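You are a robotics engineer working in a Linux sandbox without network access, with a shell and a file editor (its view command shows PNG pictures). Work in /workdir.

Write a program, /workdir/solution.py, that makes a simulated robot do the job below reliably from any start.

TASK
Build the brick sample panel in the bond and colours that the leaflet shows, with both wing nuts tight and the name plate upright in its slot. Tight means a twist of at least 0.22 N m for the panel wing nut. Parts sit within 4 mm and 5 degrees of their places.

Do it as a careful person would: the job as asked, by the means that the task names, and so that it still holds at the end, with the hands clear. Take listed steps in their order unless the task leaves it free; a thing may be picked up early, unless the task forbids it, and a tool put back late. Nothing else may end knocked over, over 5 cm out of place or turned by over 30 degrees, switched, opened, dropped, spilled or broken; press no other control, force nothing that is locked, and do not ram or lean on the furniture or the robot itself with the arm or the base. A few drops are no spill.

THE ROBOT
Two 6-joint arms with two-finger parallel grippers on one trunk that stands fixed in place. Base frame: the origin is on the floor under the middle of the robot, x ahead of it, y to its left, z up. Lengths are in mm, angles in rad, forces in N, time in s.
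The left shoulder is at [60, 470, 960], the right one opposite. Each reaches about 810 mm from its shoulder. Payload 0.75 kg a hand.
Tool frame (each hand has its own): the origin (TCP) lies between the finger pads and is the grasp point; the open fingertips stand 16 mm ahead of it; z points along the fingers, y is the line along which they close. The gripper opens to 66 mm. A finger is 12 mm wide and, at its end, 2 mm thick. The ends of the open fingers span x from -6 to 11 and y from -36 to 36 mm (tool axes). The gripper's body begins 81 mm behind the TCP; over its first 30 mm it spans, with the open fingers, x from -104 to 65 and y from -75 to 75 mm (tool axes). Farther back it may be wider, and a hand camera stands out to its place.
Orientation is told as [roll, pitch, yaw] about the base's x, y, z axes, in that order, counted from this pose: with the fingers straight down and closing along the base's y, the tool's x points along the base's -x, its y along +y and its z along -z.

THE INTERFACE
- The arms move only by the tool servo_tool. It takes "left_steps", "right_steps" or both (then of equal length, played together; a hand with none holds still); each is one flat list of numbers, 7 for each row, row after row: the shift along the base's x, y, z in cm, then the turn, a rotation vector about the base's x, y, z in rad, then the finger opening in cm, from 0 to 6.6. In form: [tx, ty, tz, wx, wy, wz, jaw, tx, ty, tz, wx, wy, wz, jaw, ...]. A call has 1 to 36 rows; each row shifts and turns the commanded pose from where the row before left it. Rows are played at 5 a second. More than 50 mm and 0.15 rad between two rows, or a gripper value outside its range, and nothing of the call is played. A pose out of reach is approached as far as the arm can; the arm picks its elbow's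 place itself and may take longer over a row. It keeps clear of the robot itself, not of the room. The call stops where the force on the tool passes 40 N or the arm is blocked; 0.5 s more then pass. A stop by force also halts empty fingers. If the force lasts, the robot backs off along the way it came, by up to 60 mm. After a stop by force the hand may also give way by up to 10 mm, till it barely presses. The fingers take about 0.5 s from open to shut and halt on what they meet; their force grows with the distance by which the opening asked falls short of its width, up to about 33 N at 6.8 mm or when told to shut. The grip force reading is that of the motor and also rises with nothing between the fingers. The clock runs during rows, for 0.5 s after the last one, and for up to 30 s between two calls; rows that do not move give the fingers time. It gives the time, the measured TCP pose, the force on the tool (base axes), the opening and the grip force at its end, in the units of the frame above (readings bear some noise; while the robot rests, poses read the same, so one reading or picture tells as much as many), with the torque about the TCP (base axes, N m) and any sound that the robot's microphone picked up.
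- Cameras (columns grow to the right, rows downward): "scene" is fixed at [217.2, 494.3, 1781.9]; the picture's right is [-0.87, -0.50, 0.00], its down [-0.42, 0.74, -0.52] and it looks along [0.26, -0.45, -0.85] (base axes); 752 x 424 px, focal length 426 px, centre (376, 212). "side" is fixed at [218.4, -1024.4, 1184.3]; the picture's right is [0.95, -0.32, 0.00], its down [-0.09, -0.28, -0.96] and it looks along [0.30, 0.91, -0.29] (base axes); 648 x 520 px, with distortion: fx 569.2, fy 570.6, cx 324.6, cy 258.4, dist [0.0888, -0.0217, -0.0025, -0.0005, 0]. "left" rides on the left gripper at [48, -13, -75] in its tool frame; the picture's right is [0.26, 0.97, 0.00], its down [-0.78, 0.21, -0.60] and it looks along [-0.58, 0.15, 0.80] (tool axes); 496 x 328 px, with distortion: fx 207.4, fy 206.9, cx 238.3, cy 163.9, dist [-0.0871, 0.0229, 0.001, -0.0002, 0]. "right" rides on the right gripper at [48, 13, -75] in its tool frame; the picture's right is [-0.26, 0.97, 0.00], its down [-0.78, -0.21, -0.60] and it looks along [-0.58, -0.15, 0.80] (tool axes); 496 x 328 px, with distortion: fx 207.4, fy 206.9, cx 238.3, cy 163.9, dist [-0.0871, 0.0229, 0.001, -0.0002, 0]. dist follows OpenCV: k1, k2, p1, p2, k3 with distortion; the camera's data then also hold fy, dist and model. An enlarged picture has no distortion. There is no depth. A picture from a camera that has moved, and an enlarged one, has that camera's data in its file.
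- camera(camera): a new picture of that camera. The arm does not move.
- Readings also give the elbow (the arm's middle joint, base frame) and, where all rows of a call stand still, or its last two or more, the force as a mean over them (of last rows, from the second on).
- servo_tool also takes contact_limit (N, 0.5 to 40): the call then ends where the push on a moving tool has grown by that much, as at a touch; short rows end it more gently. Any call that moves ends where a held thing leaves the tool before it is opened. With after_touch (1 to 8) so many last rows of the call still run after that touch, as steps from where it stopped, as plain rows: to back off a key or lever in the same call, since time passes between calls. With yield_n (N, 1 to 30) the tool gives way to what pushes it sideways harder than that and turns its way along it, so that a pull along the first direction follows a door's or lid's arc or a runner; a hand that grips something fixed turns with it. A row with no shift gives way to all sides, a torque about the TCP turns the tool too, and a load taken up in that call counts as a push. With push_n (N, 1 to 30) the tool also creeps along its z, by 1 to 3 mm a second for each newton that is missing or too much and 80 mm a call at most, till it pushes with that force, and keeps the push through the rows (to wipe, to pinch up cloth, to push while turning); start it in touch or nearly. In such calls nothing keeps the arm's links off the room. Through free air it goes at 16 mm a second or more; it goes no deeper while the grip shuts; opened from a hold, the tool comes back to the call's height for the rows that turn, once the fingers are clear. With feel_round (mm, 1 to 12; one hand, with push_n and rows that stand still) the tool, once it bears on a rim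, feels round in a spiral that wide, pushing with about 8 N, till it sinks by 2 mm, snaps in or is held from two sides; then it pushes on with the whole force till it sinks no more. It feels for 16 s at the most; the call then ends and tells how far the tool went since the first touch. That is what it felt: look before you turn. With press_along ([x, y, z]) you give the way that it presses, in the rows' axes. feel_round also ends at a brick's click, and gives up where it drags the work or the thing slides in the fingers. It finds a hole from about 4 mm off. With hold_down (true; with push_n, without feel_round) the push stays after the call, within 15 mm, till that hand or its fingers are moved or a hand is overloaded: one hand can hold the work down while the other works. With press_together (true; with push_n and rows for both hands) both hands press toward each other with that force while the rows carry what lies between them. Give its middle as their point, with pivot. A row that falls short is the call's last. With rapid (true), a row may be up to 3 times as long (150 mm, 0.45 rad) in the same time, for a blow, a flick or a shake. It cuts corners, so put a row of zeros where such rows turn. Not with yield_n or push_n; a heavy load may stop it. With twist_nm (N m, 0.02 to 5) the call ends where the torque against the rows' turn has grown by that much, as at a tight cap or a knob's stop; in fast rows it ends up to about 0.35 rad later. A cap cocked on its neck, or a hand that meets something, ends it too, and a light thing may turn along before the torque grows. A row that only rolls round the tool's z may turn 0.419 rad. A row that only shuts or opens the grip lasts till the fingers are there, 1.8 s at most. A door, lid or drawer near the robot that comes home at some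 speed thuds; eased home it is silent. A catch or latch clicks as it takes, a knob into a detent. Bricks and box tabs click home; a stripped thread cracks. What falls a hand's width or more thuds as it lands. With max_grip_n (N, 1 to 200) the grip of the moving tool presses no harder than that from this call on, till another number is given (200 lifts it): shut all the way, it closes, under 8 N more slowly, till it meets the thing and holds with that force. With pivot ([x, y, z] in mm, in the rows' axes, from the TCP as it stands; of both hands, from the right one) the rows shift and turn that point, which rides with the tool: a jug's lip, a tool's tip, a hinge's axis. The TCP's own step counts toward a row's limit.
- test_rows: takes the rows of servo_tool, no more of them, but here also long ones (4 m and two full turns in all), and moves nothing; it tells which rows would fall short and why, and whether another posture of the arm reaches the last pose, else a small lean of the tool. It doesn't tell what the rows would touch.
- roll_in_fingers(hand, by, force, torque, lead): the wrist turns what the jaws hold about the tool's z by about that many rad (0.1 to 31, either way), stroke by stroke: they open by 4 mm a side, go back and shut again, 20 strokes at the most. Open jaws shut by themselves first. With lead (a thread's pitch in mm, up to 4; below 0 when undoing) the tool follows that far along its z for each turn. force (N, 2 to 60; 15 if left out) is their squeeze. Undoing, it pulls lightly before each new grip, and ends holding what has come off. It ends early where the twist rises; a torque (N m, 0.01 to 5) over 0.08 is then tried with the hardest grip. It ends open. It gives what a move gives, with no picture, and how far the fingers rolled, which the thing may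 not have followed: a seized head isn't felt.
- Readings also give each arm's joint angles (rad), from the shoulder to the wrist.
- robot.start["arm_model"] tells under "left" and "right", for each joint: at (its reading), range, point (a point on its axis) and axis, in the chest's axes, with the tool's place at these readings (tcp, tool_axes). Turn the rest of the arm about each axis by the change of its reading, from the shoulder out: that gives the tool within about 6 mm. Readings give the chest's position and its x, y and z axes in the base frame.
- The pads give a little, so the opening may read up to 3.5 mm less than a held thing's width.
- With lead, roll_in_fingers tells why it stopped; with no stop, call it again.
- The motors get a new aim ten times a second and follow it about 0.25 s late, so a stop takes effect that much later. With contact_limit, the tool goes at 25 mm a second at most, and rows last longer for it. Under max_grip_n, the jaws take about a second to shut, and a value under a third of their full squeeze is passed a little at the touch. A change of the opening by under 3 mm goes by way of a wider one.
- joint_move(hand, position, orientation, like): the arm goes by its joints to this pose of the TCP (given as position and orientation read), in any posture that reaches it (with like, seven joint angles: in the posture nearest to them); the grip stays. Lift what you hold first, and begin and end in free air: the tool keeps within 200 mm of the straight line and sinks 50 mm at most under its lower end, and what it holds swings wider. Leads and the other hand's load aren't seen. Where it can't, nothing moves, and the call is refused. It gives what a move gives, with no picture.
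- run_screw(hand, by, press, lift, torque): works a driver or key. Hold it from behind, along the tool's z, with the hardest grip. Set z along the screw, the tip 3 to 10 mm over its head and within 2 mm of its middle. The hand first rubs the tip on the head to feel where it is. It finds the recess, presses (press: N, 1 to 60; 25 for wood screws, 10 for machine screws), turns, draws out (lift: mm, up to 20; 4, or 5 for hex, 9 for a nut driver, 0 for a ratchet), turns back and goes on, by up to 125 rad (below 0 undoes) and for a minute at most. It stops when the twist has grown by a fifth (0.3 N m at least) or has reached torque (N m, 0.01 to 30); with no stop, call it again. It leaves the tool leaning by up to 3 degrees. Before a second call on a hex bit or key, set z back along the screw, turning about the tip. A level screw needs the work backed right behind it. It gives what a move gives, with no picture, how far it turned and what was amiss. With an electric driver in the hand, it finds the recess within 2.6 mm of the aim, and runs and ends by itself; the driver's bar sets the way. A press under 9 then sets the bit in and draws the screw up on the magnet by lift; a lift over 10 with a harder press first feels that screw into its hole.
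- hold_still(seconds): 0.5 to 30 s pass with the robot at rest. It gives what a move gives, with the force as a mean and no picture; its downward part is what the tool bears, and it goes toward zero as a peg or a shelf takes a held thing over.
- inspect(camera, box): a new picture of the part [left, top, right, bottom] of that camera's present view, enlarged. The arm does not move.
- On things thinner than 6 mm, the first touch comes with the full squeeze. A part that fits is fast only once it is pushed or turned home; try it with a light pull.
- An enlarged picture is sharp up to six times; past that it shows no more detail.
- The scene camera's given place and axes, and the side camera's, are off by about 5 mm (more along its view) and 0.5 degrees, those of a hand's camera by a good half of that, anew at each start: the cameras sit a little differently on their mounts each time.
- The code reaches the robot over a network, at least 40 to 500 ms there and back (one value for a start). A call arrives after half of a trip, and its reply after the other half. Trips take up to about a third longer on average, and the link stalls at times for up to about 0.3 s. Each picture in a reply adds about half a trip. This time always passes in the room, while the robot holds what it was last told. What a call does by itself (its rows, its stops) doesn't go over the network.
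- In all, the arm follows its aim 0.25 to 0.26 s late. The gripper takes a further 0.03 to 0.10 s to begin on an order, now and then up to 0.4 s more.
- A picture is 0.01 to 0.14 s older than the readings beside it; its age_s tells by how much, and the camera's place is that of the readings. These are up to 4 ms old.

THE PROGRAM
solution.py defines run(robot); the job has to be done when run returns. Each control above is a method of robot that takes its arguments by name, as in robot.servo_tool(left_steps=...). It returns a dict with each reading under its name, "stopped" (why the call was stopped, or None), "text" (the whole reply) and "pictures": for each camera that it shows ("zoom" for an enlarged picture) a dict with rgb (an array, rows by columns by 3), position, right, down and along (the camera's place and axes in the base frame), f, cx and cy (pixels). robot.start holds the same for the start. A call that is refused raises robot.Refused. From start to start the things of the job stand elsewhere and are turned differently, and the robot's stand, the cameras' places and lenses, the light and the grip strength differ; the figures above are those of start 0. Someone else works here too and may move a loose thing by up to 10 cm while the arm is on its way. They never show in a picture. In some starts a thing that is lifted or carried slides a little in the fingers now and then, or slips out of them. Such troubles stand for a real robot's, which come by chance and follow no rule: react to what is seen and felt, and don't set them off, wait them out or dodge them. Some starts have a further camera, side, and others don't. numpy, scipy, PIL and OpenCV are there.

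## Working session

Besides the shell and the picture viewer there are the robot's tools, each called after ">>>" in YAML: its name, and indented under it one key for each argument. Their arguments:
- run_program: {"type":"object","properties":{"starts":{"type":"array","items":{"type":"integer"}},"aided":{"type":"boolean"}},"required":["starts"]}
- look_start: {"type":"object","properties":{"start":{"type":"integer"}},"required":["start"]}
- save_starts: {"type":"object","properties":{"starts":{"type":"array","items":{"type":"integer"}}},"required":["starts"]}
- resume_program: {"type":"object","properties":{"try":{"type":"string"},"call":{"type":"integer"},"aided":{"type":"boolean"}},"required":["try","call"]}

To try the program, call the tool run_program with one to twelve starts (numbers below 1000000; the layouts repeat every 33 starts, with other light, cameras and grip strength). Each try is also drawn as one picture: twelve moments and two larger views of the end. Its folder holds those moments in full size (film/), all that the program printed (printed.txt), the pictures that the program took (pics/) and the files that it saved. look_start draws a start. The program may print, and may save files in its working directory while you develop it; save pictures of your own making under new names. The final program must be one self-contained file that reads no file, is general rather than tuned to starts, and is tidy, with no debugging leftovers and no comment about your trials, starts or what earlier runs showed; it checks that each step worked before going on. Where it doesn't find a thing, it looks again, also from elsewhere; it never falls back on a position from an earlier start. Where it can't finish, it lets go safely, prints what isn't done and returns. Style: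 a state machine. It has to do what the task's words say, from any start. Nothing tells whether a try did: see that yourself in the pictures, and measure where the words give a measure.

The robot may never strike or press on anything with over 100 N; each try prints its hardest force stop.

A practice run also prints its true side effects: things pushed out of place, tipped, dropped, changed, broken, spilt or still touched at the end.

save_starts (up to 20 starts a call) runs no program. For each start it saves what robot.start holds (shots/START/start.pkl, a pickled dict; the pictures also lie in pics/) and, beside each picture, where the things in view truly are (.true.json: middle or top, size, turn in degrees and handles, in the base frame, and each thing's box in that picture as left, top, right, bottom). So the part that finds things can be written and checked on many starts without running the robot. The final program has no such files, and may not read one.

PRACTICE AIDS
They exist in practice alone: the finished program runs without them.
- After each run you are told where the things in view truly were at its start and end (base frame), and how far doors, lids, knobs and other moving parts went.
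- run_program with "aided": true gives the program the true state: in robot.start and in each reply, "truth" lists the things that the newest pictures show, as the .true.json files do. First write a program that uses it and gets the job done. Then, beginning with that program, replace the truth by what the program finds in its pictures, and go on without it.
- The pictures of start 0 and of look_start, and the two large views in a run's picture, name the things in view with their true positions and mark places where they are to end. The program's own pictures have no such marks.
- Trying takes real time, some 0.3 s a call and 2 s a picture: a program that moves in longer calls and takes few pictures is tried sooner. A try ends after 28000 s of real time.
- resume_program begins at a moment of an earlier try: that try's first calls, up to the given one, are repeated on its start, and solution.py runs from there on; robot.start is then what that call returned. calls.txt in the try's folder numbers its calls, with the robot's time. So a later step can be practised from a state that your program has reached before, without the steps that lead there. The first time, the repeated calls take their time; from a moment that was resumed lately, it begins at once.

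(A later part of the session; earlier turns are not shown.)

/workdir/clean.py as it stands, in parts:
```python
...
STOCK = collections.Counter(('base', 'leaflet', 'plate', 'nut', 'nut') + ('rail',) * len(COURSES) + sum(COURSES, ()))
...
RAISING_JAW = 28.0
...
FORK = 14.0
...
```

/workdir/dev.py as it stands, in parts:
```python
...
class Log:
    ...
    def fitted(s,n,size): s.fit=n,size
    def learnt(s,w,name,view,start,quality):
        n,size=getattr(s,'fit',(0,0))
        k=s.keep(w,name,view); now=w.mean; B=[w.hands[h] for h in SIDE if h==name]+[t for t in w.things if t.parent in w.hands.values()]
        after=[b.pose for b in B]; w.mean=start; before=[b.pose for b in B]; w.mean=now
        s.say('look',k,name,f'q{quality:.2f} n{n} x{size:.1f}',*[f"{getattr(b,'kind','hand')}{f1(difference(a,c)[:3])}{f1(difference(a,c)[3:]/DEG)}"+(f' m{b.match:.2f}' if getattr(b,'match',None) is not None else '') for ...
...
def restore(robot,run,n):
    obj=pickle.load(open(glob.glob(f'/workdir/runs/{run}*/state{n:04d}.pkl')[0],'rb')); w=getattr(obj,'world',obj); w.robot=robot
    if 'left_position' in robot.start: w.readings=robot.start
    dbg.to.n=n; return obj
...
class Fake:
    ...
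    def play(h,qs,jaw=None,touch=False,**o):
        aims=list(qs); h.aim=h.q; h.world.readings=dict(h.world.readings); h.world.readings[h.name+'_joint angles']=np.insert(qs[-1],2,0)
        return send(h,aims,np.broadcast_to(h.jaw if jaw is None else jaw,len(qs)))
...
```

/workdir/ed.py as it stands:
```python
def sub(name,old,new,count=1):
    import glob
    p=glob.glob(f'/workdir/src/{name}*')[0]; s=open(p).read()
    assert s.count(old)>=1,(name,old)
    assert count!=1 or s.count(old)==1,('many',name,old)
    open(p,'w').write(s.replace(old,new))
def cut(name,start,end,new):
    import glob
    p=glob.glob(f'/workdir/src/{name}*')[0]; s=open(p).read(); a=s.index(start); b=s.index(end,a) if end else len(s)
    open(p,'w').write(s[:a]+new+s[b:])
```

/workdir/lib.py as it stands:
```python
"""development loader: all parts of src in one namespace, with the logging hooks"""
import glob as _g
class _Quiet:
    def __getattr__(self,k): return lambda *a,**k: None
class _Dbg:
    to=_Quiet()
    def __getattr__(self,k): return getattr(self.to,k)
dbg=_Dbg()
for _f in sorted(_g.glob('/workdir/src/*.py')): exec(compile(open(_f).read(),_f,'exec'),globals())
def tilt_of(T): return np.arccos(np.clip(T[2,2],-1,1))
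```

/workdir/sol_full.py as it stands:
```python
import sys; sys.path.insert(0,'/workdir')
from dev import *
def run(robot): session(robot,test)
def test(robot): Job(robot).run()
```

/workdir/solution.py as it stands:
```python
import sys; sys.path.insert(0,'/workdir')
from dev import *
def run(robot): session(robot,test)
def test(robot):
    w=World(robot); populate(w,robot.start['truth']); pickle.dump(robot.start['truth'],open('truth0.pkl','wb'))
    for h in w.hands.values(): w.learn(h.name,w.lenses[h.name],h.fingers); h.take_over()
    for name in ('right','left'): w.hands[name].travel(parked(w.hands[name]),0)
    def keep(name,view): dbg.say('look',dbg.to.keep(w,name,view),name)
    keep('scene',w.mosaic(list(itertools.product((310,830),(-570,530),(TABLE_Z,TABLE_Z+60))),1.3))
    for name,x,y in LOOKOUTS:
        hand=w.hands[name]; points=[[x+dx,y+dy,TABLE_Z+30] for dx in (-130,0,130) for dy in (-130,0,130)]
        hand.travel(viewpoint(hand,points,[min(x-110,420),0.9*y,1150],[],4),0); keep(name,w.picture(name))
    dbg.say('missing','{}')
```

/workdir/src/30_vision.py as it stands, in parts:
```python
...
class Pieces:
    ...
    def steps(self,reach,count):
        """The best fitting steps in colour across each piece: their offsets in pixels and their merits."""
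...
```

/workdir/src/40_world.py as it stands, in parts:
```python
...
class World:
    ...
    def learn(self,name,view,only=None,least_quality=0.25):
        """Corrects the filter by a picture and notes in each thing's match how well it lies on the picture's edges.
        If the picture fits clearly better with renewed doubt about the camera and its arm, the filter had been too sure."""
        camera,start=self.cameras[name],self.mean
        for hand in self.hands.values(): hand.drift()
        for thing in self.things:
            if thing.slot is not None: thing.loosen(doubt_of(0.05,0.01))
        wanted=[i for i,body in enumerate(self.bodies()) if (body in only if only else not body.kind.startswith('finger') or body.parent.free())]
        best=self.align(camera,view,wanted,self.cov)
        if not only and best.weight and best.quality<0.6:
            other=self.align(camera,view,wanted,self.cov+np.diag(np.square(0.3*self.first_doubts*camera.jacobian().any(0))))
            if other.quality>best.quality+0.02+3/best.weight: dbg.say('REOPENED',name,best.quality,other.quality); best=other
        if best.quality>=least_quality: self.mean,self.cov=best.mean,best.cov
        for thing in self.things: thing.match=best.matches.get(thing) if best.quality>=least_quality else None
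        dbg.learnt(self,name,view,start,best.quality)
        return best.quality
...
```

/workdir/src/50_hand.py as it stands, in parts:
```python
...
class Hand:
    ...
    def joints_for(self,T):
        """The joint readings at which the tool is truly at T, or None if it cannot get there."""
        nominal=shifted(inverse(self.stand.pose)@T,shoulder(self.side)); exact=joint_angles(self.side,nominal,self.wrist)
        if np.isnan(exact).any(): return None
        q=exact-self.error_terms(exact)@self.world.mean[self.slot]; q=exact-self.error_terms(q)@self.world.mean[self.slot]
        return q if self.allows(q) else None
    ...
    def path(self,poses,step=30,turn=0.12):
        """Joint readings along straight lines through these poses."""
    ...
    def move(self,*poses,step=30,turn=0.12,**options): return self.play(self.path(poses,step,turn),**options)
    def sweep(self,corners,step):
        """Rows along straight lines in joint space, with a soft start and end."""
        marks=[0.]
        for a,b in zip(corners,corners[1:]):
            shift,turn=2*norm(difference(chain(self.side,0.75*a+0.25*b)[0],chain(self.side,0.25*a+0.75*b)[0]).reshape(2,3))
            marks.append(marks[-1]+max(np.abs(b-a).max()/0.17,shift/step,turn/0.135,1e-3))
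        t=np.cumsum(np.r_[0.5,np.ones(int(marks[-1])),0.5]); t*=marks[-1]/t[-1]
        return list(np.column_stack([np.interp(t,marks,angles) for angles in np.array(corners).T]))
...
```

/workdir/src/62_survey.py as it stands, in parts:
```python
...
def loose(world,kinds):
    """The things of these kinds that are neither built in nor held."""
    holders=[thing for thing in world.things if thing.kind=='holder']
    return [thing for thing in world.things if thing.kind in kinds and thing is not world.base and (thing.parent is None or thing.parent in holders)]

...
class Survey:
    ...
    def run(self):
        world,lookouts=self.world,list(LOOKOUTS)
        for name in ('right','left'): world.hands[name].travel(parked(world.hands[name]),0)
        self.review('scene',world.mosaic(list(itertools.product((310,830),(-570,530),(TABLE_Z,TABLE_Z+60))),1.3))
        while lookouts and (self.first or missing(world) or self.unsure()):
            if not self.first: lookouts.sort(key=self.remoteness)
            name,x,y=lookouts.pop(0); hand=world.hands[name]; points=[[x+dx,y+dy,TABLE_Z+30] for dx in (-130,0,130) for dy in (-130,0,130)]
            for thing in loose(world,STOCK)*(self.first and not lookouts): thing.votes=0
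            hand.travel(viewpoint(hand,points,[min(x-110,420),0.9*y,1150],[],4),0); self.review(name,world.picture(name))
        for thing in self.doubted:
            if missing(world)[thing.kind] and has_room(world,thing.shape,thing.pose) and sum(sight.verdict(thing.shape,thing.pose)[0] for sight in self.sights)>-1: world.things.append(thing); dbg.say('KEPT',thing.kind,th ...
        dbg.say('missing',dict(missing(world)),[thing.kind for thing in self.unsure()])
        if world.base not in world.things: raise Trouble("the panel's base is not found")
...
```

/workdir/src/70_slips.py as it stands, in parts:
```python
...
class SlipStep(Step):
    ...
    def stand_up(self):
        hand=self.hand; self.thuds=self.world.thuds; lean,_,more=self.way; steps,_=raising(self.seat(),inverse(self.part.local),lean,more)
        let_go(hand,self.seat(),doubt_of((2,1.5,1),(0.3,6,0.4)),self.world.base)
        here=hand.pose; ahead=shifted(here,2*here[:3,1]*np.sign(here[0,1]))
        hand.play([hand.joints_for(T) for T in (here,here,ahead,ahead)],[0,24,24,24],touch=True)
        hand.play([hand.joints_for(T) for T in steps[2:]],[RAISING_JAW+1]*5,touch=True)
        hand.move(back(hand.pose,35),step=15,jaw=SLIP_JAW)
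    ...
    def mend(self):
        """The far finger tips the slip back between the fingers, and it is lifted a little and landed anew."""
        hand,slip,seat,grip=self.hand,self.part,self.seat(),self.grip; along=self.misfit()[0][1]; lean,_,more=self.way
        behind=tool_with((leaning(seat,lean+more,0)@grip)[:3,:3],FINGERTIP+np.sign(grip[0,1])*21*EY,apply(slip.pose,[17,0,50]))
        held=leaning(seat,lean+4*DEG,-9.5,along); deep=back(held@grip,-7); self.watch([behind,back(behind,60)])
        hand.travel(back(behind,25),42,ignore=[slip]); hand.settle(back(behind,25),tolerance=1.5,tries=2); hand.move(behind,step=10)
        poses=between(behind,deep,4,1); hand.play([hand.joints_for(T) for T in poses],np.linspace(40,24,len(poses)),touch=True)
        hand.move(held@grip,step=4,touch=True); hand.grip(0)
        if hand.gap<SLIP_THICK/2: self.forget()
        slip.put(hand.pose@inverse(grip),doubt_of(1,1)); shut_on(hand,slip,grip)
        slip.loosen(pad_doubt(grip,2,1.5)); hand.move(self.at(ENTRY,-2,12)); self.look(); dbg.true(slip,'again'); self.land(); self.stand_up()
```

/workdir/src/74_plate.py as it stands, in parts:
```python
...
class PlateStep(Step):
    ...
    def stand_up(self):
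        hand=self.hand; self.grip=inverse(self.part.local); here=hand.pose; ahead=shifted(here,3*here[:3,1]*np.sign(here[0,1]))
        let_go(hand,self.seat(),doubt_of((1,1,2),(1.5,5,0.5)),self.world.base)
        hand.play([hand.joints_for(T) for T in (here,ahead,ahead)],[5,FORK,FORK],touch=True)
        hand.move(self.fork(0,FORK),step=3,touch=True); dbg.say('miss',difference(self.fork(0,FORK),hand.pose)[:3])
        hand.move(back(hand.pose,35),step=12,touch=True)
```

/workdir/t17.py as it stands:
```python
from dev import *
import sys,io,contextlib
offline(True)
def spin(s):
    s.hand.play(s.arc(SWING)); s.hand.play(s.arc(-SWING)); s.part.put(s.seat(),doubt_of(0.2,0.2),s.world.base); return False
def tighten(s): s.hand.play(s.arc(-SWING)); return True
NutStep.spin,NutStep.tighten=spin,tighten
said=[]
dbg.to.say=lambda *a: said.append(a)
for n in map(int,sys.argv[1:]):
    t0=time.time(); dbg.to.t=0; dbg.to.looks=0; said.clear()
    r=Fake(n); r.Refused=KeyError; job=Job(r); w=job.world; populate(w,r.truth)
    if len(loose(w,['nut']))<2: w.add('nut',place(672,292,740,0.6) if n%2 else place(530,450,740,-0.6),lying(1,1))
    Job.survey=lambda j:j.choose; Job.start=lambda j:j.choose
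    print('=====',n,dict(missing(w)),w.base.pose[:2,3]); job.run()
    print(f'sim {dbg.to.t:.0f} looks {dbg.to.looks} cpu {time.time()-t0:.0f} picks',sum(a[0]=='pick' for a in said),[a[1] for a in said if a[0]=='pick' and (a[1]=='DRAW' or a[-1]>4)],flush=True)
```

```bash
cd /workdir && cat > /tmp/e1.py <<'EOF'
import sys; sys.path.insert(0,'/workdir')
from ed import *
sub('50',"    def sweep(self,corners,step):",'''    def trace(self,poses,jaws):
        """Goes through these poses and openings in touch with something; for a pose out of reach the tool stays where it is."""
        qs=[self.q]
        for q in map(self.joints_for,poses): qs.append(qs[-1] if q is None else q)
        return self.play(qs[1:],jaws,touch=True)
    def sweep(self,corners,step):''')
sub('70',"hand.play([hand.joints_for(T) for T in (here,here,ahead,ahead)],[0,24,24,24],touch=True)","hand.trace([here,here,ahead,ahead],[0,24,24,24])")
sub('70',"hand.play([hand.joints_for(T) for T in steps[2:]],[RAISING_JAW+1]*5,touch=True)","hand.trace(steps[2:],[RAISING_JAW+1]*5)")
sub('70',"hand.play([hand.joints_for(T) for T in poses],np.linspace(40,24,len(poses)),touch=True)","hand.trace(poses,np.linspace(40,24,len(poses)))")
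sub('74',"hand.play([hand.joints_for(T) for T in (here,ahead,ahead)],[5,FORK,FORK],touch=True)","hand.trace([here,ahead,ahead],[5,FORK,FORK])")
sub('40',"        camera,start=self.cameras[name],self.mean\n","        camera=self.cameras[name]; dbg.learning(self)\n")
sub('40',"dbg.learnt(self,name,view,start,best.quality)","dbg.learnt(self,name,view,best.quality)")
sub('62',"            for thing in loose(world,STOCK)*(self.first and not lookouts): thing.votes=0\n","            if self.first and not lookouts:\n                for thing in loose(world,STOCK): thing.votes=0\n")
s=open('dev.py').read()
s=s.replace("    def learnt(s,w,name,view,start,quality):\n","    def learning(s,w): s.start=w.mean\n    def learnt(s,w,name,view,quality):\n        start=s.start\n")
open('dev.py','w').write(s)
EOF
python3 /tmp/e1.py && python3 build.py && OMP_NUM_THREADS=1 python3 t17.py 4 | tail -5; cat o1.txt
```

```text
3267 lines; too long: []
===== 4 {} [670. -60.]
sim 639 looks 192 cpu 15 picks 21 ['half red', 'DRAW', 'plate']
```

```bash
cd /workdir && cat src/30_vision.py src/35_search.py; sleep 240; cat o1.txt
```

```text
# Matching the models' edges to a picture
class View:
    """A picture with its lens. Normal coordinates are x / z and y / z in the camera's frame."""
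    def __init__(self,picture):
        self.rgb=picture['rgb'].astype(np.float32); self.size=np.array(self.rgb.shape[1::-1])
        self.f=np.array([picture['f'],picture.get('fy',picture['f'])],float)
        self.centre=np.array([picture['cx'],picture['cy']],float)-0.5
        self.distortion=picture.get('dist')
        self.told=frame(axes(picture['along'],np.array(picture['down'])),picture['position'])
        self.low,self.high=(self.normal(np.array([[u,self.centre[1]],[self.centre[0],v]])).diagonal() for u,v in ((0,0),self.size))
    def pixel(self,n):
        if self.distortion is not None:
            k1,k2,p1,p2,k3=self.distortion[:5]; x,y=n[...,0],n[...,1]; r=x*x+y*y; gain=1+r*(k1+r*(k2+r*k3))
            n=np.stack([x*gain+2*p1*x*y+p2*(r+2*x*x),y*gain+p1*(r+2*y*y)+2*p2*x*y],-1)
        return n*self.f+self.centre
    def normal(self,pixels):
        n=(pixels-self.centre)/self.f
        for _ in range(0 if self.distortion is None else 12): n=n+(pixels-self.pixel(n))/self.f
        return n
    def project(self,eye,points):
        X=(np.asarray(points,float)-eye[:3,3])@eye[:3,:3]
        return self.pixel(np.clip(X[...,:2]/np.maximum(X[...,2:],1e-3),-2,2))
    def rays(self,eye,pixels):
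        n=self.normal(np.asarray(pixels,float)); return np.concatenate([n,np.ones(n.shape[:-1]+(1,))],-1)@eye[:3,:3].T
    def inside(self,pixels,margin=0): return ((pixels>=margin)&(pixels<=self.size-1-margin)).all(-1)
    def sample(self,pixels):
        count=pixels.size//2; grid=np.zeros((-(-max(count,1)//1024)*1024,2),np.float32); grid[:count]=pixels.reshape(-1,2)
        colours=cv2.remap(self.rgb,grid.reshape(-1,1024,2),None,cv2.INTER_LINEAR,borderMode=cv2.BORDER_REPLICATE)
        return colours.reshape(-1,3)[:count].reshape(pixels.shape[:-1]+(3,))

def cast(scene,origin,rays):
    """For each ray into a scene of (shape, pose) pairs, of what it hits first: the depth, the paint, the number and how far the face looks up."""
    depth=np.full(len(rays),np.inf,np.float32); paint=np.full(len(rays),PAINT['unknown']); owner=np.full(len(rays),-1); up=np.zeros(len(rays))
    rays=rays.astype(np.float32)
    for number,(shape,T) in enumerate(scene):
        start=((origin-T[:3,3])@T[:3,:3]).astype(np.float32); local=rays@T[:3,:3].astype(np.float32); local[local==0]=1e-9
        t0,t1=(shape.low-start)/local,(shape.high-start)/local
        near_by=np.nonzero(np.maximum(np.minimum(t0,t1).max(1),0)<np.maximum(t0,t1).min(1))[0]
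        if not len(near_by): continue
        planes=shape.planes.reshape(-1,4); slope=local[near_by]@planes[:,:3].T; slope[slope==0]=1e-9
        t=(-(planes[:,:3]@start+planes[:,3])/slope).reshape(len(near_by),-1,MOST_PLANES); slope=slope.reshape(t.shape)
        fronts=np.where(slope<0,t,-np.inf); enter,leave=fronts.max(2),np.where(slope>0,t,np.inf).min(2)
        enter[(enter>leave)|(enter<0)]=np.inf; first=enter.min(1); nearer=first<depth[near_by]; hit=near_by[nearer]; solid=enter.argmin(1)[nearer]
        depth[hit],paint[hit],owner[hit]=first[nearer],shape.paints[solid],number
        up[hit]=shape.planes[solid,fronts[nearer,solid].argmax(1),:3]@T[2,:3]
    return depth,paint,owner,up

def edges_in_view(view,eye,scene,wanted):
    """The wanted things' edges that face the camera, cut to the picture: their table rows and their ends in the camera's frame."""
    table=[]
    for number in wanted:
        shape,T=scene[number]; E,R=shape.edges,T[:3,:3].T
        table.append(np.column_stack([apply(T,E[:,:3]),apply(T,E[:,3:6]),E[:,6:9]@R,E[:,9:12]@R,E[:,12:],np.full(len(E),number),np.arange(len(E))]))
    table=np.vstack(table); A,B,face1,face2,radius=table[:,:3],table[:,3:6],table[:,6:9],table[:,9:12],table[:,12]
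    to_eye=eye[:3,3]-A; across=unit(np.cross(B-A,to_eye)); ridge=unit(face1+face2)
    front1,front2,bar=(face1*to_eye).sum(1)>radius,(face2*to_eye).sum(1)>radius,(face1==face2).all(1)
    outline=across*np.where(bar,1,np.sign((across*ridge).sum(1)))[:,None]
    bulge=np.where((front1&front2&~bar)[:,None],ridge,outline)*radius[:,None]
    A,B=(A+bulge-eye[:3,3])@eye[:3,:3],(B+bulge-eye[:3,3])@eye[:3,:3]
    first,last=np.zeros(len(table)),np.ones(len(table))
    for wall in ([0,0,1,-15],[1,0,-view.low[0],0],[-1,0,view.high[0],0],[0,1,-view.low[1],0],[0,-1,view.high[1],0]):
        a,b=A@wall[:3]+wall[3],B@wall[:3]+wall[3]; t=a/np.where(a==b,1e-9,a-b)
        first=np.where(a<0,np.maximum(first,np.where(b<0,2,t)),first); last=np.where(b<0,np.minimum(last,t),last)
    keep=(front1|front2|bar)&(last>first)&(table[:,13]>0)
    return table[keep],(A+(B-A)*first[:,None])[keep],(A+(B-A)*last[:,None])[keep]

class Pieces:
    """Short visible pieces of the wanted things' edges, with the paints that the models have on their two sides."""
    def __init__(self,view,eye,scene,wanted,length=12):
        table,A,B=edges_in_view(view,eye,scene,wanted)
        a,b=A[:,:2]/A[:,2:],B[:,:2]/B[:,2:]; size=norm(b-a)*view.f[0]
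        count=np.where(size>1.5,np.maximum(1,np.round(size/length)),0).astype(int); e=np.repeat(np.arange(len(table)),count)
        along=(np.arange(len(e))-np.repeat(np.cumsum(count)-count,count)+0.5)/count[e]
        middle=a[e]+(b-a)[e]*along[:,None]; half=(b-a)[e]/count[e,None]*0.4; z=1/((1-along)/A[e,2]+along/B[e,2])
        across=unit(np.column_stack([-half[:,1],half[:,0]])); aside=2*across/view.f[0]
        probes=np.stack([middle-half,middle+half,middle-aside,middle+aside]).reshape(-1,2)
        depth,paint,owner,up=(found.reshape(4,-1) for found in cast(scene,eye[:3,3],np.column_stack([probes,np.ones(len(probes))])@eye[:3,:3].T))
        slack=2+np.abs(z*z*(1/B[e,2]-1/A[e,2]))/count[e]*0.5+0.01*z; foreign=owner[2:]!=table[e,16]
        sides=np.where(table[e,14:15]>=0,table[e,14:16],paint[2:].T).astype(int)
        keep=(depth[:2]>z-slack).all(0)&view.inside(view.pixel(middle),3)&~(sides==PAINT['black']).all(1)
        keep&=~(foreign&((paint[2:]==PAINT['black'])|(depth[2:]<0.9*z-slack-12))).any(0)
        self.view,self.eye,self.middle,self.half,self.across,self.sides=view,eye,middle[keep],half[keep],across[keep],sides[keep]
        self.up=up[2:].T[keep]
        self.depth,self.owner,self.edge=z[keep],table[e,16][keep].astype(int),table[e,17][keep].astype(int)
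        self.weight=(table[e,13]*np.minimum(1,size[e]/count[e]/length)**0.5)[keep]
        self.points=apply(eye,np.column_stack([self.middle,np.ones(len(self.depth))])*self.depth[:,None])
    def __len__(self): return len(self.depth)
    def response(self,centre=np.zeros(3)):
        """By how many pixels each piece moves across itself for a small shift and turn about centre."""
        push=np.column_stack([self.across,-(self.across*self.middle).sum(1)])*self.view.f[0]/self.depth[:,None]@self.eye[:3,:3].T
        return np.hstack([push,np.cross(self.points-centre,push)])
    def lie_on(self,others):
        """Which of the pieces lie on one of the others."""
        apart=(others.middle[None]-self.middle[:,None])*self.view.f[0]; aside=(apart*self.across[:,None]).sum(2)
        return ((np.abs(aside)<2)&((apart**2).sum(2)<81)&(np.abs(self.across@others.across.T)>0.97)).any(1)
    def steps(self,reach,count):
        """The best fitting steps in colour across each piece: their offsets in pixels and their merits."""
        view=self.view; offsets=np.arange(-reach-4,reach+5)
        across=offsets[:,None,None]*self.across[:,None,None]/view.f[0]
        pixels=view.pixel(self.middle[:,None,None]+across+np.linspace(-1,1,5)[:,None]*self.half[:,None,None])
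        profile=view.sample(pixels).mean(2); slope=gaussian_filter1d(profile,0.9,axis=1,order=1); level=gaussian_filter1d(profile,4,axis=1)+15
        light=(slope*unit(level)).sum(-1); strength=np.sqrt(light**2+9*norm(slope-light[...,None]*unit(level))**2)/norm(level)
        weights=np.array([0.17,1,1]); shades=tints(profile)*weights; seen=shades[:,6:-2]-shades[:,2:-6]
        expected=np.diff(TINTS[self.sides]+SHADE*(1-np.clip(self.up,0,1))[...,None],axis=1)*weights
        unknown=(self.sides==PAINT['unknown']).any(1)&(self.sides!=PAINT['black']).all(1)
        sure=np.where(unknown[:,None],0,np.minimum(norm(expected)/0.15+0.15,1))
        fit=sure*np.clip(1.18*(unit(seen)*unit(expected)).sum(-1)-0.14,0.03,1)+(1-sure)*0.66
        a,b,c=strength[:,3:-5],strength[:,4:-4],strength[:,5:-3]
        peak=(b>a)&(b>=c)&view.inside(pixels[:,4:-4,2],1)
        merit=peak*fit*b*b/(b*b+0.033**2)*(0.55+0.45*np.minimum(b/0.15,1))
        at=offsets[4:-4]+np.clip(0.5*(a-c)/np.minimum(a-2*b+c,-1e-9),-0.5,0.5); best=np.argsort(-merit,axis=1)[:,:count]
        return np.take_along_axis(at,best,1),np.take_along_axis(merit,best,1)

def tints(rgb):
    """A colour as the logarithms of its brightness, of red over green and of green over blue."""
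    log=np.log(rgb+10); return np.stack([log.mean(-1),log[...,0]-log[...,1],log[...,1]-log[...,2]],-1)
def matches(at,merit,moved=0.,width=0.9):
    """How well each piece lies on a step after it has moved."""
    return (merit*np.exp(-0.5*((at-np.asarray(moved)[...,None])/width)**2)).max(-1)
def seek(J,at,merit,weight,count):
    """So many promising values of the unit normal x that moves the pieces by J x, found by random trials."""
    random=np.random.default_rng(0); reach=int(np.abs(at).max())+3; some=random.random(len(J))<250/len(J)
    table=matches(at[some],merit[some],np.arange(-reach,reach+1.)[:,None],2.5); table=(table-table.mean(0))*weight[some]
    def trials(shape,size): return size*random.standard_normal(shape+J.shape[1:])*random.uniform(0.3,1.3,shape+(1,))
    def score(X): return table[np.clip(np.rint(X@J[some].T).astype(int)+reach,0,2*reach),np.arange(some.sum())].sum(-1)
    X=trials((150*count,),1); X=X[np.argsort(-score(X))[:count]]
    for size in (0.3,0.12):
        near=np.vstack([X[None],X+trials((40,count),size)]); X=near[score(near).argmax(0),np.arange(count)]
    return X
def fit(J,at,merit,weight,prior,widths,starts=1):
    """The x, unit normal about prior, that moves the pieces by J x onto steps, and its information matrix."""
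    size=J.shape[1]; X=np.zeros((1,size))
    if starts>1: X=np.vstack([X,seek(J,at,merit,weight,starts-1)])
    for width in widths:
        miss=at-(X@J.T)[:,:,None]; share=merit*np.exp(-0.5*(miss/width)**2); total=share.sum(2)
        gain=weight/(total+0.12)/(width**2+0.3)/3
        information=(J.T*(total*gain)[:,None])@J+np.eye(size)
        X=X+np.linalg.solve(information,(((share*miss).sum(2)*gain)@J+prior-X)[...,None])[...,0]
    best=np.argmax(matches(at,merit,X@J.T,max(widths[-1],0.9))@weight-0.5*norm(X-prior)**2)
    return X[best],information[best]
def agreement(view,eye,scene,number,doubt,taken=None):
    """How much a picture speaks for one thing of a scene that may move within its doubt, its mean match, and its pose then.
    Edges that are taken by other things hardly count."""
    T=scene[number][1]; pieces=Pieces(view,eye,scene,[number])
    if len(pieces)<4: return 0.,0.,T
    if taken: pieces.weight[pieces.lie_on(taken)]*=0.1
    J=pieces.response()@adjoint(T)*doubt; spread=np.percentile(norm(J),90); at,merit=pieces.steps(int(np.clip(2.5*spread+2,4,30)),5)
    x,_=fit(J,at,merit,pieces.weight,np.zeros(6),[2,1.5,1.2,0.9,0.8],6 if spread>1.5 else 1); move=x*doubt
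    match=np.average(matches(at,merit,J@x),weights=pieces.weight)
    return (match-0.22)*pieces.weight.sum()-0.25*x@x,match,T@frame(rotation(move[3:]),move[:3])
# Searching a picture for a thing that rests somewhere on the table
GRID,TILE,LEVEL=2.5,130,4.
HUES=dict(table=(0,-0.01),buff=(0.03,0.07),brown=(0.15,0.02),red=(0.62,0.12),grey=(-0.09,-0.16),yellow=(0.08,0.3))
class Search:
    """Tries models at all points of a grid between the corners low and high, by the picture's edges as they lie on level planes."""
    def __init__(self,view,eye,low,high):
        self.view,self.eye,self.low=view,eye,np.array(low,float); self.count=((np.array(high)-low)/GRID).astype(int)
    @functools.lru_cache(80)
    def edges(self,level):
        """The merit and the direction of the edges on one plane, and where the picture covers it."""
        x,y=np.mgrid[-40:self.count[0]+40:0.5,-40:self.count[1]+40:0.5]*GRID+self.low[:,None,None]
        pixels=self.view.project(self.eye,np.dstack([x,y,np.full_like(x,level*LEVEL)]))
        shades=cv2.GaussianBlur(tints(self.view.sample(pixels))*np.float32([1,1.3,1.3]),(0,0),0.9)
        gx,gy=np.gradient(shades,axis=(0,1)); tensor=((gx+1j*gy)[::2,::2]**2).sum(-1); strength=np.abs(tensor)
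        return np.float32(strength/(strength+0.03**2)),np.float32(np.angle(tensor)),self.view.inside(pixels[::2,::2],2)
    @functools.lru_cache(100)
    def evidence(self,level,direction):
        merit,angle,covered=self.edges(level)
        return np.pad((merit*np.maximum(0,np.cos(angle-direction*np.pi/12))**4-0.2)*covered,100).astype(np.float32)
    def template(self,shape,pose):
        """The visible edge pieces of a model: their planes, doubled directions, offsets in grid steps and weights."""
        sight=pose[:3,3]-self.eye[:3,3]; eye=frame(axes(sight,EX+0.1*EY),self.eye[:3,3]); lens=blank_view(round(norm(sight)/1.3,-1))
        pieces=Pieces(lens,eye,[(shape,pose)],[0],16+shape.high[1]/20); level=np.rint(pieces.points[:,2]/LEVEL)
        rays=[np.column_stack([pieces.middle+k*pieces.half,np.ones(len(pieces))])@eye[:3,:3].T for k in (-1,1)]
        a,b=(eye[:2,3]+ray[:,:2]/ray[:,2:]*(level[:,None]*LEVEL-eye[2,3]) for ray in rays)
        direction=np.rint(np.arctan2(*(b-a).T)*-24/np.pi)%24; edges=shape.edges[pieces.edge]
        used=(pieces.points[:,2]<TABLE_Z+60)|(edges[:,2]==edges[:,5])
        return np.column_stack([level,direction,np.rint(((a+b)/2-pose[:2,3])/GRID)])[used].astype(int).tolist(),pieces.weight[used]
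    def candidates(self,shape,poses,count):
        """The count best places of a model that may rest in these poses, each given as at the base frame's origin."""
        best,which=np.full(self.count,-np.inf,np.float32),np.zeros(self.count,int)
        spans=[np.linspace(0,n,-(-n//TILE)+1).astype(int) for n in self.count]
        for (x0,x1),(y0,y1) in itertools.product(*(zip(ends,ends[1:]) for ends in spans)):
            for number,pose in enumerate(poses):
                score=np.zeros((x1-x0,y1-y0),np.float32)
                for (level,direction,dx,dy),weight in zip(*self.template(shape,self.placed(pose,(x0+x1)/2,(y0+y1)/2))):
                    cv2.scaleAdd(self.evidence(level,direction)[x0+dx+140:x1+dx+140,y0+dy+140:y1+dy+140],weight,score,score)
                which[x0:x1,y0:y1][score>best[x0:x1,y0:y1]]=number; best[x0:x1,y0:y1]=np.maximum(score,best[x0:x1,y0:y1])
        peaks=np.argwhere(best==cv2.dilate(best,np.ones((7,7)))); peaks=peaks[np.argsort(-best[tuple(peaks.T)])[:count]]
        return [self.placed(poses[which[x,y]],x,y) for x,y in peaks]
    def placed(self,pose,x,y): return shifted(pose,np.r_[self.low+np.array([x,y])*GRID,0])

@functools.lru_cache(4)
def blank_view(f): return View(dict(rgb=np.zeros((600,600,1)),f=f,cx=300,cy=300,along=EZ,down=EY,position=np.zeros(3)))
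def hue_of(view,eye,scene,number):
    """The name of the hue by which a thing's main paint differs from the table round it; None if too little of either shows."""
    shape,T=scene[number]; random=np.random.default_rng(0); hues=[]
    own=apply(T,random.uniform(shape.low,shape.high,(400,3))); around=np.r_[T[:2,3],TABLE_Z]+random.normal(0,(70,110,0),(400,3))
    for points,wanted in ((own,shape.paints[0]),(around,PAINT['table'])):
        pixels=view.project(eye,points); _,paint,owner,_=cast(scene,eye[:3,3],points-eye[:3,3])
        colours=view.sample(pixels[(paint==wanted)&view.inside(pixels)&((owner==number%len(scene))|(points is around))])
        if len(colours)<12: return None
        clear=colours[colours.max(1)<250]; hues.append(np.median(tints(clear if len(clear)>12 else colours)[:,1:],0))
    return min(HUES,key=lambda name:norm(hues[0]-hues[1]-HUES[name]))
057_start132 missing {} [] | 112s n=190 | [(8.4, 2, 'plate'), (9.0, 2, 'half buff'), (10.8, 2, 'half buff')]
057_start133 missing {} [] | 111s n=190 | [(10.6, 2, 'half buff'), (10.6, 2, 'half buff'), (16.8, 3, 'nut')]
057_start134 missing {} [] | 106s n=190 | [(11.3, 2, 'plate'), (11.4, 3, 'nut'), (15.4, 3, 'half buff')]
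057_start135 missing {} ['half buff'] | 87s n=202 | [(6.0, 1, 'half buff'), (6.4, 2, 'nut'), (8.3, 2, 'half buff')]
```

```bash
cd /workdir && sleep 330; cat o1.txt
```

```text
057_start132 missing {} [] | 112s n=190 | [(8.4, 2, 'plate'), (9.0, 2, 'half buff'), (10.8, 2, 'half buff')]
057_start133 missing {} [] | 111s n=190 | [(10.6, 2, 'half buff'), (10.6, 2, 'half buff'), (16.8, 3, 'nut')]
057_start134 missing {} [] | 106s n=190 | [(11.3, 2, 'plate'), (11.4, 3, 'nut'), (15.4, 3, 'half buff')]
057_start135 missing {} ['half buff'] | 87s n=202 | [(6.0, 1, 'half buff'), (6.4, 2, 'nut'), (8.3, 2, 'half buff')]
057_start136 missing {} [] | 102s n=190 | [(9.4, 3, 'plate'), (12.0, 2, 'half buff'), (12.6, 2, 'nut')]
057_start137 missing {} [] | 101s n=190 | [(10.5, 3, 'nut'), (11.3, 4, 'plate'), (12.5, 2, 'half buff')]
057_start138 missing {} [] | 84s n=190 | [(11.2, 2, 'half buff'), (11.9, 3, 'nut'), (11.9, 3, 'plate')]
057_start140 missing {} ['half buff'] | 86s n=190 | [(5.0, 1, 'half buff'), (12.6, 3, 'nut'), (14.2, 3, 'half buff')]
057_start141 missing {} [] | 88s n=190 | [(9.9, 3, 'nut'), (11.7, 3, 'plate'), (12.7, 2, 'half buff')]
057_start142 missing {} [] | 85s n=190 | [(12.6, 2, 'half buff'), (13.4, 3, 'plate'), (15.7, 3, 'nut')]
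057_start143 missing {} [] | 91s n=190 | [(9.6, 2, 'nut'), (11.4, 2, 'half buff'), (11.6, 3, 'plate')]
056_start103 missing {} ['half buff'] | 78s n=190 | [(4.2, 1, 'half buff'), (6.6, 2, 'half buff'), (9.9, 2, 'nut')]
```

```bash
cd /workdir && pkill -f t32.py; ls runs | tail -50 | tr '\n' ' '; df -h /workdir | tail -1; du -sh runs; cp sol_full.py solution.py; cp -r src /tmp/src_058; cat ov
```

```text
035_start2 036_start2 037_start0 038_start0 039_start0 040_start0 041_start0 042_start1 042_start11 042_start12 042_start14 042_start17 042_start4 042_start5 042_start6 042_start8 042_start9 043_start14 044_start34 045_start34 046_start34 047_start34 048_start38 049_start37 050_start20 051_start21 052_start22 053_start23 054_start24 054_start25 054_start26 054_start27 055_start26 055_start34 056_start103 056_start106 056_start111 056_start115 057_start106 057_start132 057_start133 057_start134 057_start135 057_start136 057_start137 057_start138 057_start140 057_start141 057_start142 057_start143 /dev/vda        252G  6.7G   75G   9% /
5.1G	runs
#!/bin/bash
# overview of a run's log
d=$(ls -d /workdir/runs/${1:-*}* | tail -1)
grep -nE "MARK|STATE (rec|mend|give|fetch|fin)|TROUBLE|Trouble:|rel |pick|TEXT|missing|landed|RESYNC|RELOC|review " $d/log.txt | cut -c1-${2:-190}
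```

>>> run_program:
  starts: [106,135,140,142]
  aided: true

```text
start 106: the program ran to its end; ended at 847 s after 513 calls; force stops 0; side effects: none; picture: runs/058_start106/film.png
truly, at the start (base frame, mm): brick slip middle [345.0, 360.0, 768.0], turned -83.0 degrees; brick slip middle [418.0, -414.0, 768.0], turned -98.0 degrees; joint rail middle [360.0, 6.0, 746.0], turned -90.0 degrees; half brick slip middle [541.0, 304.0, 768.0], turned -88.0 degrees; brick slip middle [338.0, -405.0, 768.0], turned -90.0 degrees; half brick slip middle [597.0, 301.0, 768.0], turned -97.0 degrees; joint rail middle [408.0, -3.0, 746.0], turned -90.0 degrees; brick slip middle [486.0, 353.0, 768.0], turned -92.0 degrees; brick slip middle [479.0, -387.0, 768.0], turned -95.0 degrees; joint rail middle [459.0, -22.0, 746.0], turned -90.0 degrees; half brick slip middle [538.0, -315.0, 768.0], turned -89.0 degrees; brick slip middle [437.0, 338.0, 768.0], turned -94.0 degrees; half brick slip middle [582.0, -337.0, 768.0], turned -91.0 degrees; joint rail middle [518.0, 1.0, 746.0], turned -90.0 degrees; name plate middle [640.0, 325.0, 768.0], turned -90.0 degrees; panel wing nut middle [572.0, 452.0, 751.0], turned -102.0 degrees
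truly, at the end (base frame, mm): brick slip middle [620.0, 93.0, 782.0], turned -90.0 degrees; brick slip middle [620.0, -113.0, 782.0], turned -90.0 degrees; joint rail middle [620.0, -11.0, 814.0], turned -90.0 degrees; half brick slip middle [620.0, 144.0, 845.0], turned -90.0 degrees; brick slip middle [620.0, -9.0, 845.0], turned -90.0 degrees; half brick slip middle [620.0, -164.0, 845.0], turned -90.0 degrees; joint rail middle [620.0, -11.0, 877.0], turned -90.0 degrees; brick slip middle [620.0, 93.0, 908.0], turned -90.0 degrees; brick slip middle [620.0, -113.0, 908.0], turned -90.0 degrees; joint rail middle [620.0, -11.0, 940.0], turned -90.0 degrees; half brick slip middle [619.0, 144.0, 971.0], turned -90.0 degrees; brick slip middle [402.0, -5.0, 768.0], turned -90.0 degrees; half brick slip middle [582.0, -337.0, 768.0], turned -91.0 degrees; joint rail middle [518.0, 1.0, 746.0], turned -90.0 degrees; name plate middle [640.0, 325.0, 768.0], turned -90.0 degrees; panel wing nut middle [529.0, -422.0, 751.0], turned -97.0 degrees
Trouble: the full brown slip does not go into the channel
Trouble: the rail has left the fingers
Trouble: the left hand cannot reach a pose
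Trouble: the left hand cannot reach a pose
Trouble: the left hand cannot reach a pose
Trouble: the left hand cannot reach a pose
Trouble: the left hand cannot reach a pose
Not done: the full red slip 2 of course 4
Not done: the half buff slip 3 of course 4
Not done: the rail on course 4
Not done: the name plate
Not done: the right wing nut
Not done: the left wing nut

start 135: the program ran to its end; ended at 1539 s after 869 calls; force stops 0; side effects: none; picture: runs/058_start135/film.png
truly, at the start (base frame, mm): brick slip middle [358.0, 342.0, 768.0], turned -100.0 degrees; brick slip middle [429.0, -369.0, 768.0], turned -87.0 degrees; joint rail middle [332.0, -2.0, 746.0], turned -91.0 degrees; half brick slip middle [539.0, 323.0, 768.0], turned -94.0 degrees; brick slip middle [358.0, -383.0, 768.0], turned -74.0 degrees; half brick slip middle [594.0, 285.0, 768.0], turned -81.0 degrees; joint rail middle [397.0, -25.0, 746.0], turned -86.0 degrees; brick slip middle [478.0, 340.0, 768.0], turned -87.0 degrees; brick slip middle [477.0, -398.0, 768.0], turned -93.0 degrees; joint rail middle [470.0, -11.0, 746.0], turned -91.0 degrees; half brick slip middle [528.0, -339.0, 768.0], turned -85.0 degrees; brick slip middle [421.0, 363.0, 768.0], turned -94.0 degrees; half brick slip middle [578.0, -340.0, 768.0], turned -79.0 degrees; joint rail middle [542.0, 14.0, 746.0], turned -89.0 degrees; name plate middle [640.0, 325.0, 768.0], turned -90.0 degrees; panel wing nut middle [575.0, -474.0, 751.0], turned -126.0 degrees
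truly, at the end (base frame, mm): brick slip middle [621.0, 93.0, 908.0], turned -90.0 degrees; brick slip middle [621.0, -113.0, 908.0], turned -90.0 degrees; joint rail middle [620.0, -11.0, 814.0], turned -90.0 degrees; half brick slip middle [621.0, 144.0, 845.0], turned -90.0 degrees; brick slip middle [621.0, -9.0, 845.0], turned -90.0 degrees; half brick slip middle [620.0, -164.0, 845.0], turned -90.0 degrees; joint rail middle [621.0, -11.0, 877.0], turned -90.0 degrees; brick slip middle [620.0, 93.0, 782.0], turned -90.0 degrees; brick slip middle [620.0, -113.0, 782.0], turned -90.0 degrees; joint rail middle [620.0, -11.0, 940.0], turned -90.0 degrees; half brick slip middle [620.0, 144.0, 971.0], turned -90.0 degrees; brick slip middle [621.0, -9.0, 971.0], turned -90.0 degrees; half brick slip middle [620.0, -164.0, 971.0], turned -90.0 degrees; joint rail middle [620.0, -10.0, 1003.0], turned -90.0 degrees; name plate middle [572.0, -11.0, 768.0], turned -90.0 degrees; panel wing nut middle [620.0, -219.0, 1017.0], turned -176.0 degrees
Trouble: no full brown is found
Trouble: the nut is not where it was

start 140: the program ran to its end; ended at 1059 s after 633 calls; force stops 1, the hardest at 40 N; side effects: none; picture: runs/058_start140/film.png
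truly, at the start (base frame, mm): brick slip middle [359.0, 383.0, 768.0], turned -82.0 degrees; brick slip middle [407.0, -360.0, 768.0], turned -89.0 degrees; joint rail middle [344.0, 14.0, 746.0], turned -91.0 degrees; half brick slip middle [521.0, 305.0, 768.0], turned -90.0 degrees; brick slip middle [359.0, -379.0, 768.0], turned -93.0 degrees; half brick slip middle [711.0, 185.0, 768.0], turned -96.0 degrees; joint rail middle [404.0, -5.0, 746.0], turned -88.0 degrees; brick slip middle [478.0, 353.0, 768.0], turned -93.0 degrees; brick slip middle [458.0, -357.0, 768.0], turned -87.0 degrees; joint rail middle [462.0, 1.0, 746.0], turned -91.0 degrees; half brick slip middle [503.0, -320.0, 768.0], turned -88.0 degrees; brick slip middle [413.0, 341.0, 768.0], turned -92.0 degrees; half brick slip middle [601.0, -327.0, 768.0], turned -100.0 degrees; joint rail middle [513.0, -5.0, 746.0], turned -89.0 degrees; name plate middle [640.0, 325.0, 768.0], turned -90.0 degrees; panel wing nut middle [586.0, -452.0, 751.0], turned -51.0 degrees
truly, at the end (base frame, mm): brick slip middle [620.0, 93.0, 782.0], turned -90.0 degrees; brick slip middle [620.0, -113.0, 908.0], turned -90.0 degrees; joint rail middle [620.0, -11.0, 814.0], turned -90.0 degrees; half brick slip middle [620.0, 144.0, 845.0], turned -90.0 degrees; brick slip middle [620.0, -9.0, 845.0], turned -90.0 degrees; half brick slip middle [620.0, -164.0, 845.0], turned -90.0 degrees; joint rail middle [620.0, -11.0, 877.0], turned -90.0 degrees; brick slip middle [620.0, 93.0, 908.0], turned -90.0 degrees; brick slip middle [620.0, -113.0, 782.0], turned -90.0 degrees; joint rail middle [620.0, -11.0, 940.0], turned -90.0 degrees; half brick slip middle [620.0, 144.0, 971.0], turned -90.0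 degrees; brick slip middle [620.0, -10.0, 971.0], turned -90.0 degrees; half brick slip middle [619.0, -164.0, 971.0], turned -90.0 degrees; joint rail middle [620.0, -11.0, 1003.0], turned -90.0 degrees; name plate middle [452.0, 57.0, 742.0], turned -66.0 degrees; panel wing nut middle [586.0, -452.0, 751.0], turned -51.0 degrees
Trouble: the place of the full brown slip 1 of course 1 cannot be reached
Trouble: the left hand has met something
Trouble: the half red has left the fingers
Trouble: the rail has left the fingers
Trouble: the plate is not between the fingers
Trouble: the name plate cannot be reached
Trouble: the name plate cannot be reached
Trouble: the name plate cannot be reached
Trouble: the name plate cannot be reached
Not done: the name plate
Not done: the right wing nut
Not done: the left wing nut

start 142: the program ran to its end; ended at 1608 s after 806 calls; force stops 0; side effects: none; picture: runs/058_start142/film.png
truly, at the start (base frame, mm): brick slip middle [359.0, 338.0, 768.0], turned -83.0 degrees; brick slip middle [424.0, -367.0, 768.0], turned -89.0 degrees; joint rail middle [338.0, -5.0, 746.0], turned -91.0 degrees; half brick slip middle [523.0, 316.0, 768.0], turned -96.0 degrees; brick slip middle [352.0, -373.0, 768.0], turned -91.0 degrees; half brick slip middle [719.0, 249.0, 768.0], turned -101.0 degrees; joint rail middle [397.0, -15.0, 746.0], turned -90.0 degrees; brick slip middle [478.0, 369.0, 768.0], turned -91.0 degrees; brick slip middle [470.0, -394.0, 768.0], turned -91.0 degrees; joint rail middle [465.0, 1.0, 746.0], turned -93.0 degrees; half brick slip middle [518.0, -325.0, 768.0], turned -96.0 degrees; brick slip middle [426.0, 369.0, 768.0], turned -88.0 degrees; half brick slip middle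 [608.0, -352.0, 768.0], turned -105.0 degrees; joint rail middle [521.0, -17.0, 746.0], turned -89.0 degrees; name plate middle [640.0, 325.0, 768.0], turned -90.0 degrees; panel wing nut middle [626.0, -446.0, 751.0], turned -96.0 degrees
truly, at the end (base frame, mm): brick slip middle [620.0, 93.0, 908.0], turned -90.0 degrees; brick slip middle [620.0, -113.0, 908.0], turned -90.0 degrees; joint rail middle [620.0, -11.0, 814.0], turned -90.0 degrees; half brick slip middle [620.0, 144.0, 845.0], turned -90.0 degrees; brick slip middle [621.0, -9.0, 845.0], turned -90.0 degrees; half brick slip middle [620.0, -164.0, 845.0], turned -90.0 degrees; joint rail middle [620.0, -11.0, 877.0], turned -90.0 degrees; brick slip middle [620.0, 93.0, 782.0], turned -90.0 degrees; brick slip middle [620.0, -113.0, 782.0], turned -90.0 degrees; joint rail middle [620.0, -11.0, 940.0], turned -90.0 degrees; half brick slip middle [620.0, 144.0, 971.0], turned -90.0 degrees; brick slip middle [621.0, -9.0, 971.0], turned -90.0 degrees; half brick slip middle [620.0, -164.0, 971.0], turned -90.0 degrees; joint rail middle [621.0, -11.0, 1003.0], turned -90.0 degrees; name plate middle [573.0, -11.0, 768.0], turned -90.0 degrees; panel wing nut middle [620.0, -219.0, 1017.0], turned -173.0 degrees
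Trouble: stopped in row 17 (left hand): the held thing left the tool; the commanded pose is now the measured one
Trouble: the half buff has left the fingers
```

```bash
cd /workdir; ./ov 058_start106 170 | tail -60
```

```text
353:#223 452s landed [-10.8 -9.8 -105.5 97.5 1.1 1.3] 0 4 14.6
358:#228 457s rel [0.7 -3.0 0.5] [-0.0 -0.7 0.0] 0.68
361:#231 461s rel again [1.1 -4.0 0.3] [0.2 -1.5 0.1] 0.63
362:#231 461s STATE mend the full buff slip 2 of course 2
367:#242 477s landed [-8.3 -6.6 -101.9 101.1 -0.3 1.6] 0 4 11
368:#243 478s landed [-10.1 -8.4 -101.0 101.9 -1.0 0.7] 0 4 12.2
373:#248 483s rel [0.5 -0.2 0.6] [-0.0 -0.8 0.1] 0.6
374:#248 483s MARK  real 705s
376:#248 483s STATE fetch the half red slip 3 of course 2
379:#248 483s pick half red left [595.9 306.1 740.0] z [0.0 0.0 -1.0] skew 0.0
393:#268 515s pick half red right [362.8 -0.9 740.0] z [0.0 0.0 -1.0] skew 0.0
414:#288 541s landed [-10.4 -11.0 -50.4 51.1 -1.0 -0.7] 0 4 11
419:#293 546s rel [-0.3 0.9 0.0] [0.1 0.3 0.0] 0.67
420:#293 546s MARK  real 780s
422:#293 546s STATE review the rail on course 2
424:#294 546s review 0.55 0.35 0.51
426:#294 546s STATE fetch the rail on course 2
427:#294 546s pick rail left [409.5 1.6 740.0] z [0.0 -0.5 -0.9] skew 0.0
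464:#342 608s rel [-0.2 -0.4 0.6] [0.1 0.1 -0.1] 0.61
465:#342 608s MARK  real 864s
467:#342 608s STATE fetch the full brown slip 1 of course 3
470:#342 608s pick full brown left [483.8 358.6 740.0] z [0.0 -0.3 -0.9] skew 0.0
488:#364 641s landed [-11.3 -10.1 -102.9 100.1 1.3 -1.1] 0 4 11
493:#369 646s rel [-0.1 0.2 0.3] [-0.0 -0.8 0.2] 0.64
494:#369 646s MARK  real 918s
496:#369 646s STATE fetch the full brown slip 2 of course 3
499:#369 646s pick full brown right [484.1 -381.3 740.0] z [0.0 0.3 -0.9] skew 0.0
519:#393 681s landed [-10.2 -12.4 -100.1 102.9 -0.3 0.9] 0 4 11
524:#398 686s rel [-1.0 1.6 0.6] [-0.0 1.2 0.3] 0.67
525:#398 686s MARK  real 969s
527:#398 686s STATE review the rail on course 3
529:#399 686s review 0.6 0.33
531:#399 686s STATE fetch the rail on course 3
532:#399 686s pick rail left [461.0 -16.4 739.7] z [0.0 -0.5 -0.9] skew 0.0
569:#448 748s rel [0.2 -0.6 0.1] [-0.1 0.1 -0.0] 0.64
570:#448 748s MARK  real 1054s
572:#448 748s STATE fetch the half buff slip 1 of course 4
575:#448 748s pick half buff right [542.8 -308.9 739.9] z [0.0 0.0 -1.0] skew 0.0
589:#467 780s pick half buff left [402.4 -1.0 740.0] z [0.0 -0.5 -0.9] skew 0.0
609:#489 811s landed [-11.2 -10.8 -51.4 50.1 -1.4 -2.0] 0 4 11
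614:#494 816s rel [-1.2 -1.0 1.3] [0.1 -3.4 0.1] 0.57
615:#494 816s MARK  real 1122s
617:#494 816s STATE fetch the full red slip 2 of course 4
620:#494 816s pick full red left [435.6 342.5 740.0] z [0.0 -0.6 -0.8] skew 0.0
631:#502 830s TROUBLE                                                                 ~~~~~^^
641:lib.Trouble: the left hand cannot reach a pose
643:#502 830s STATE recover the full red slip 2 of course 4
647:#502 830s TROUBLE                                                                 ~~~~~^^
657:lib.Trouble: the left hand cannot reach a pose
659:#502 830s STATE recover the full red slip 2 of course 4
663:#502 830s TROUBLE                                                                 ~~~~~^^
673:lib.Trouble: the left hand cannot reach a pose
675:#502 830s STATE recover the full red slip 2 of course 4
679:#502 830s TROUBLE                                                                 ~~~~~^^
689:lib.Trouble: the left hand cannot reach a pose
691:#502 830s STATE recover the full red slip 2 of course 4
695:#502 830s TROUBLE                                                                 ~~~~~^^
705:lib.Trouble: the left hand cannot reach a pose
707:#502 830s STATE give_up the full red slip 2 of course 4
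713:#511 841s STATE finish the full red slip 2 of course 4
```

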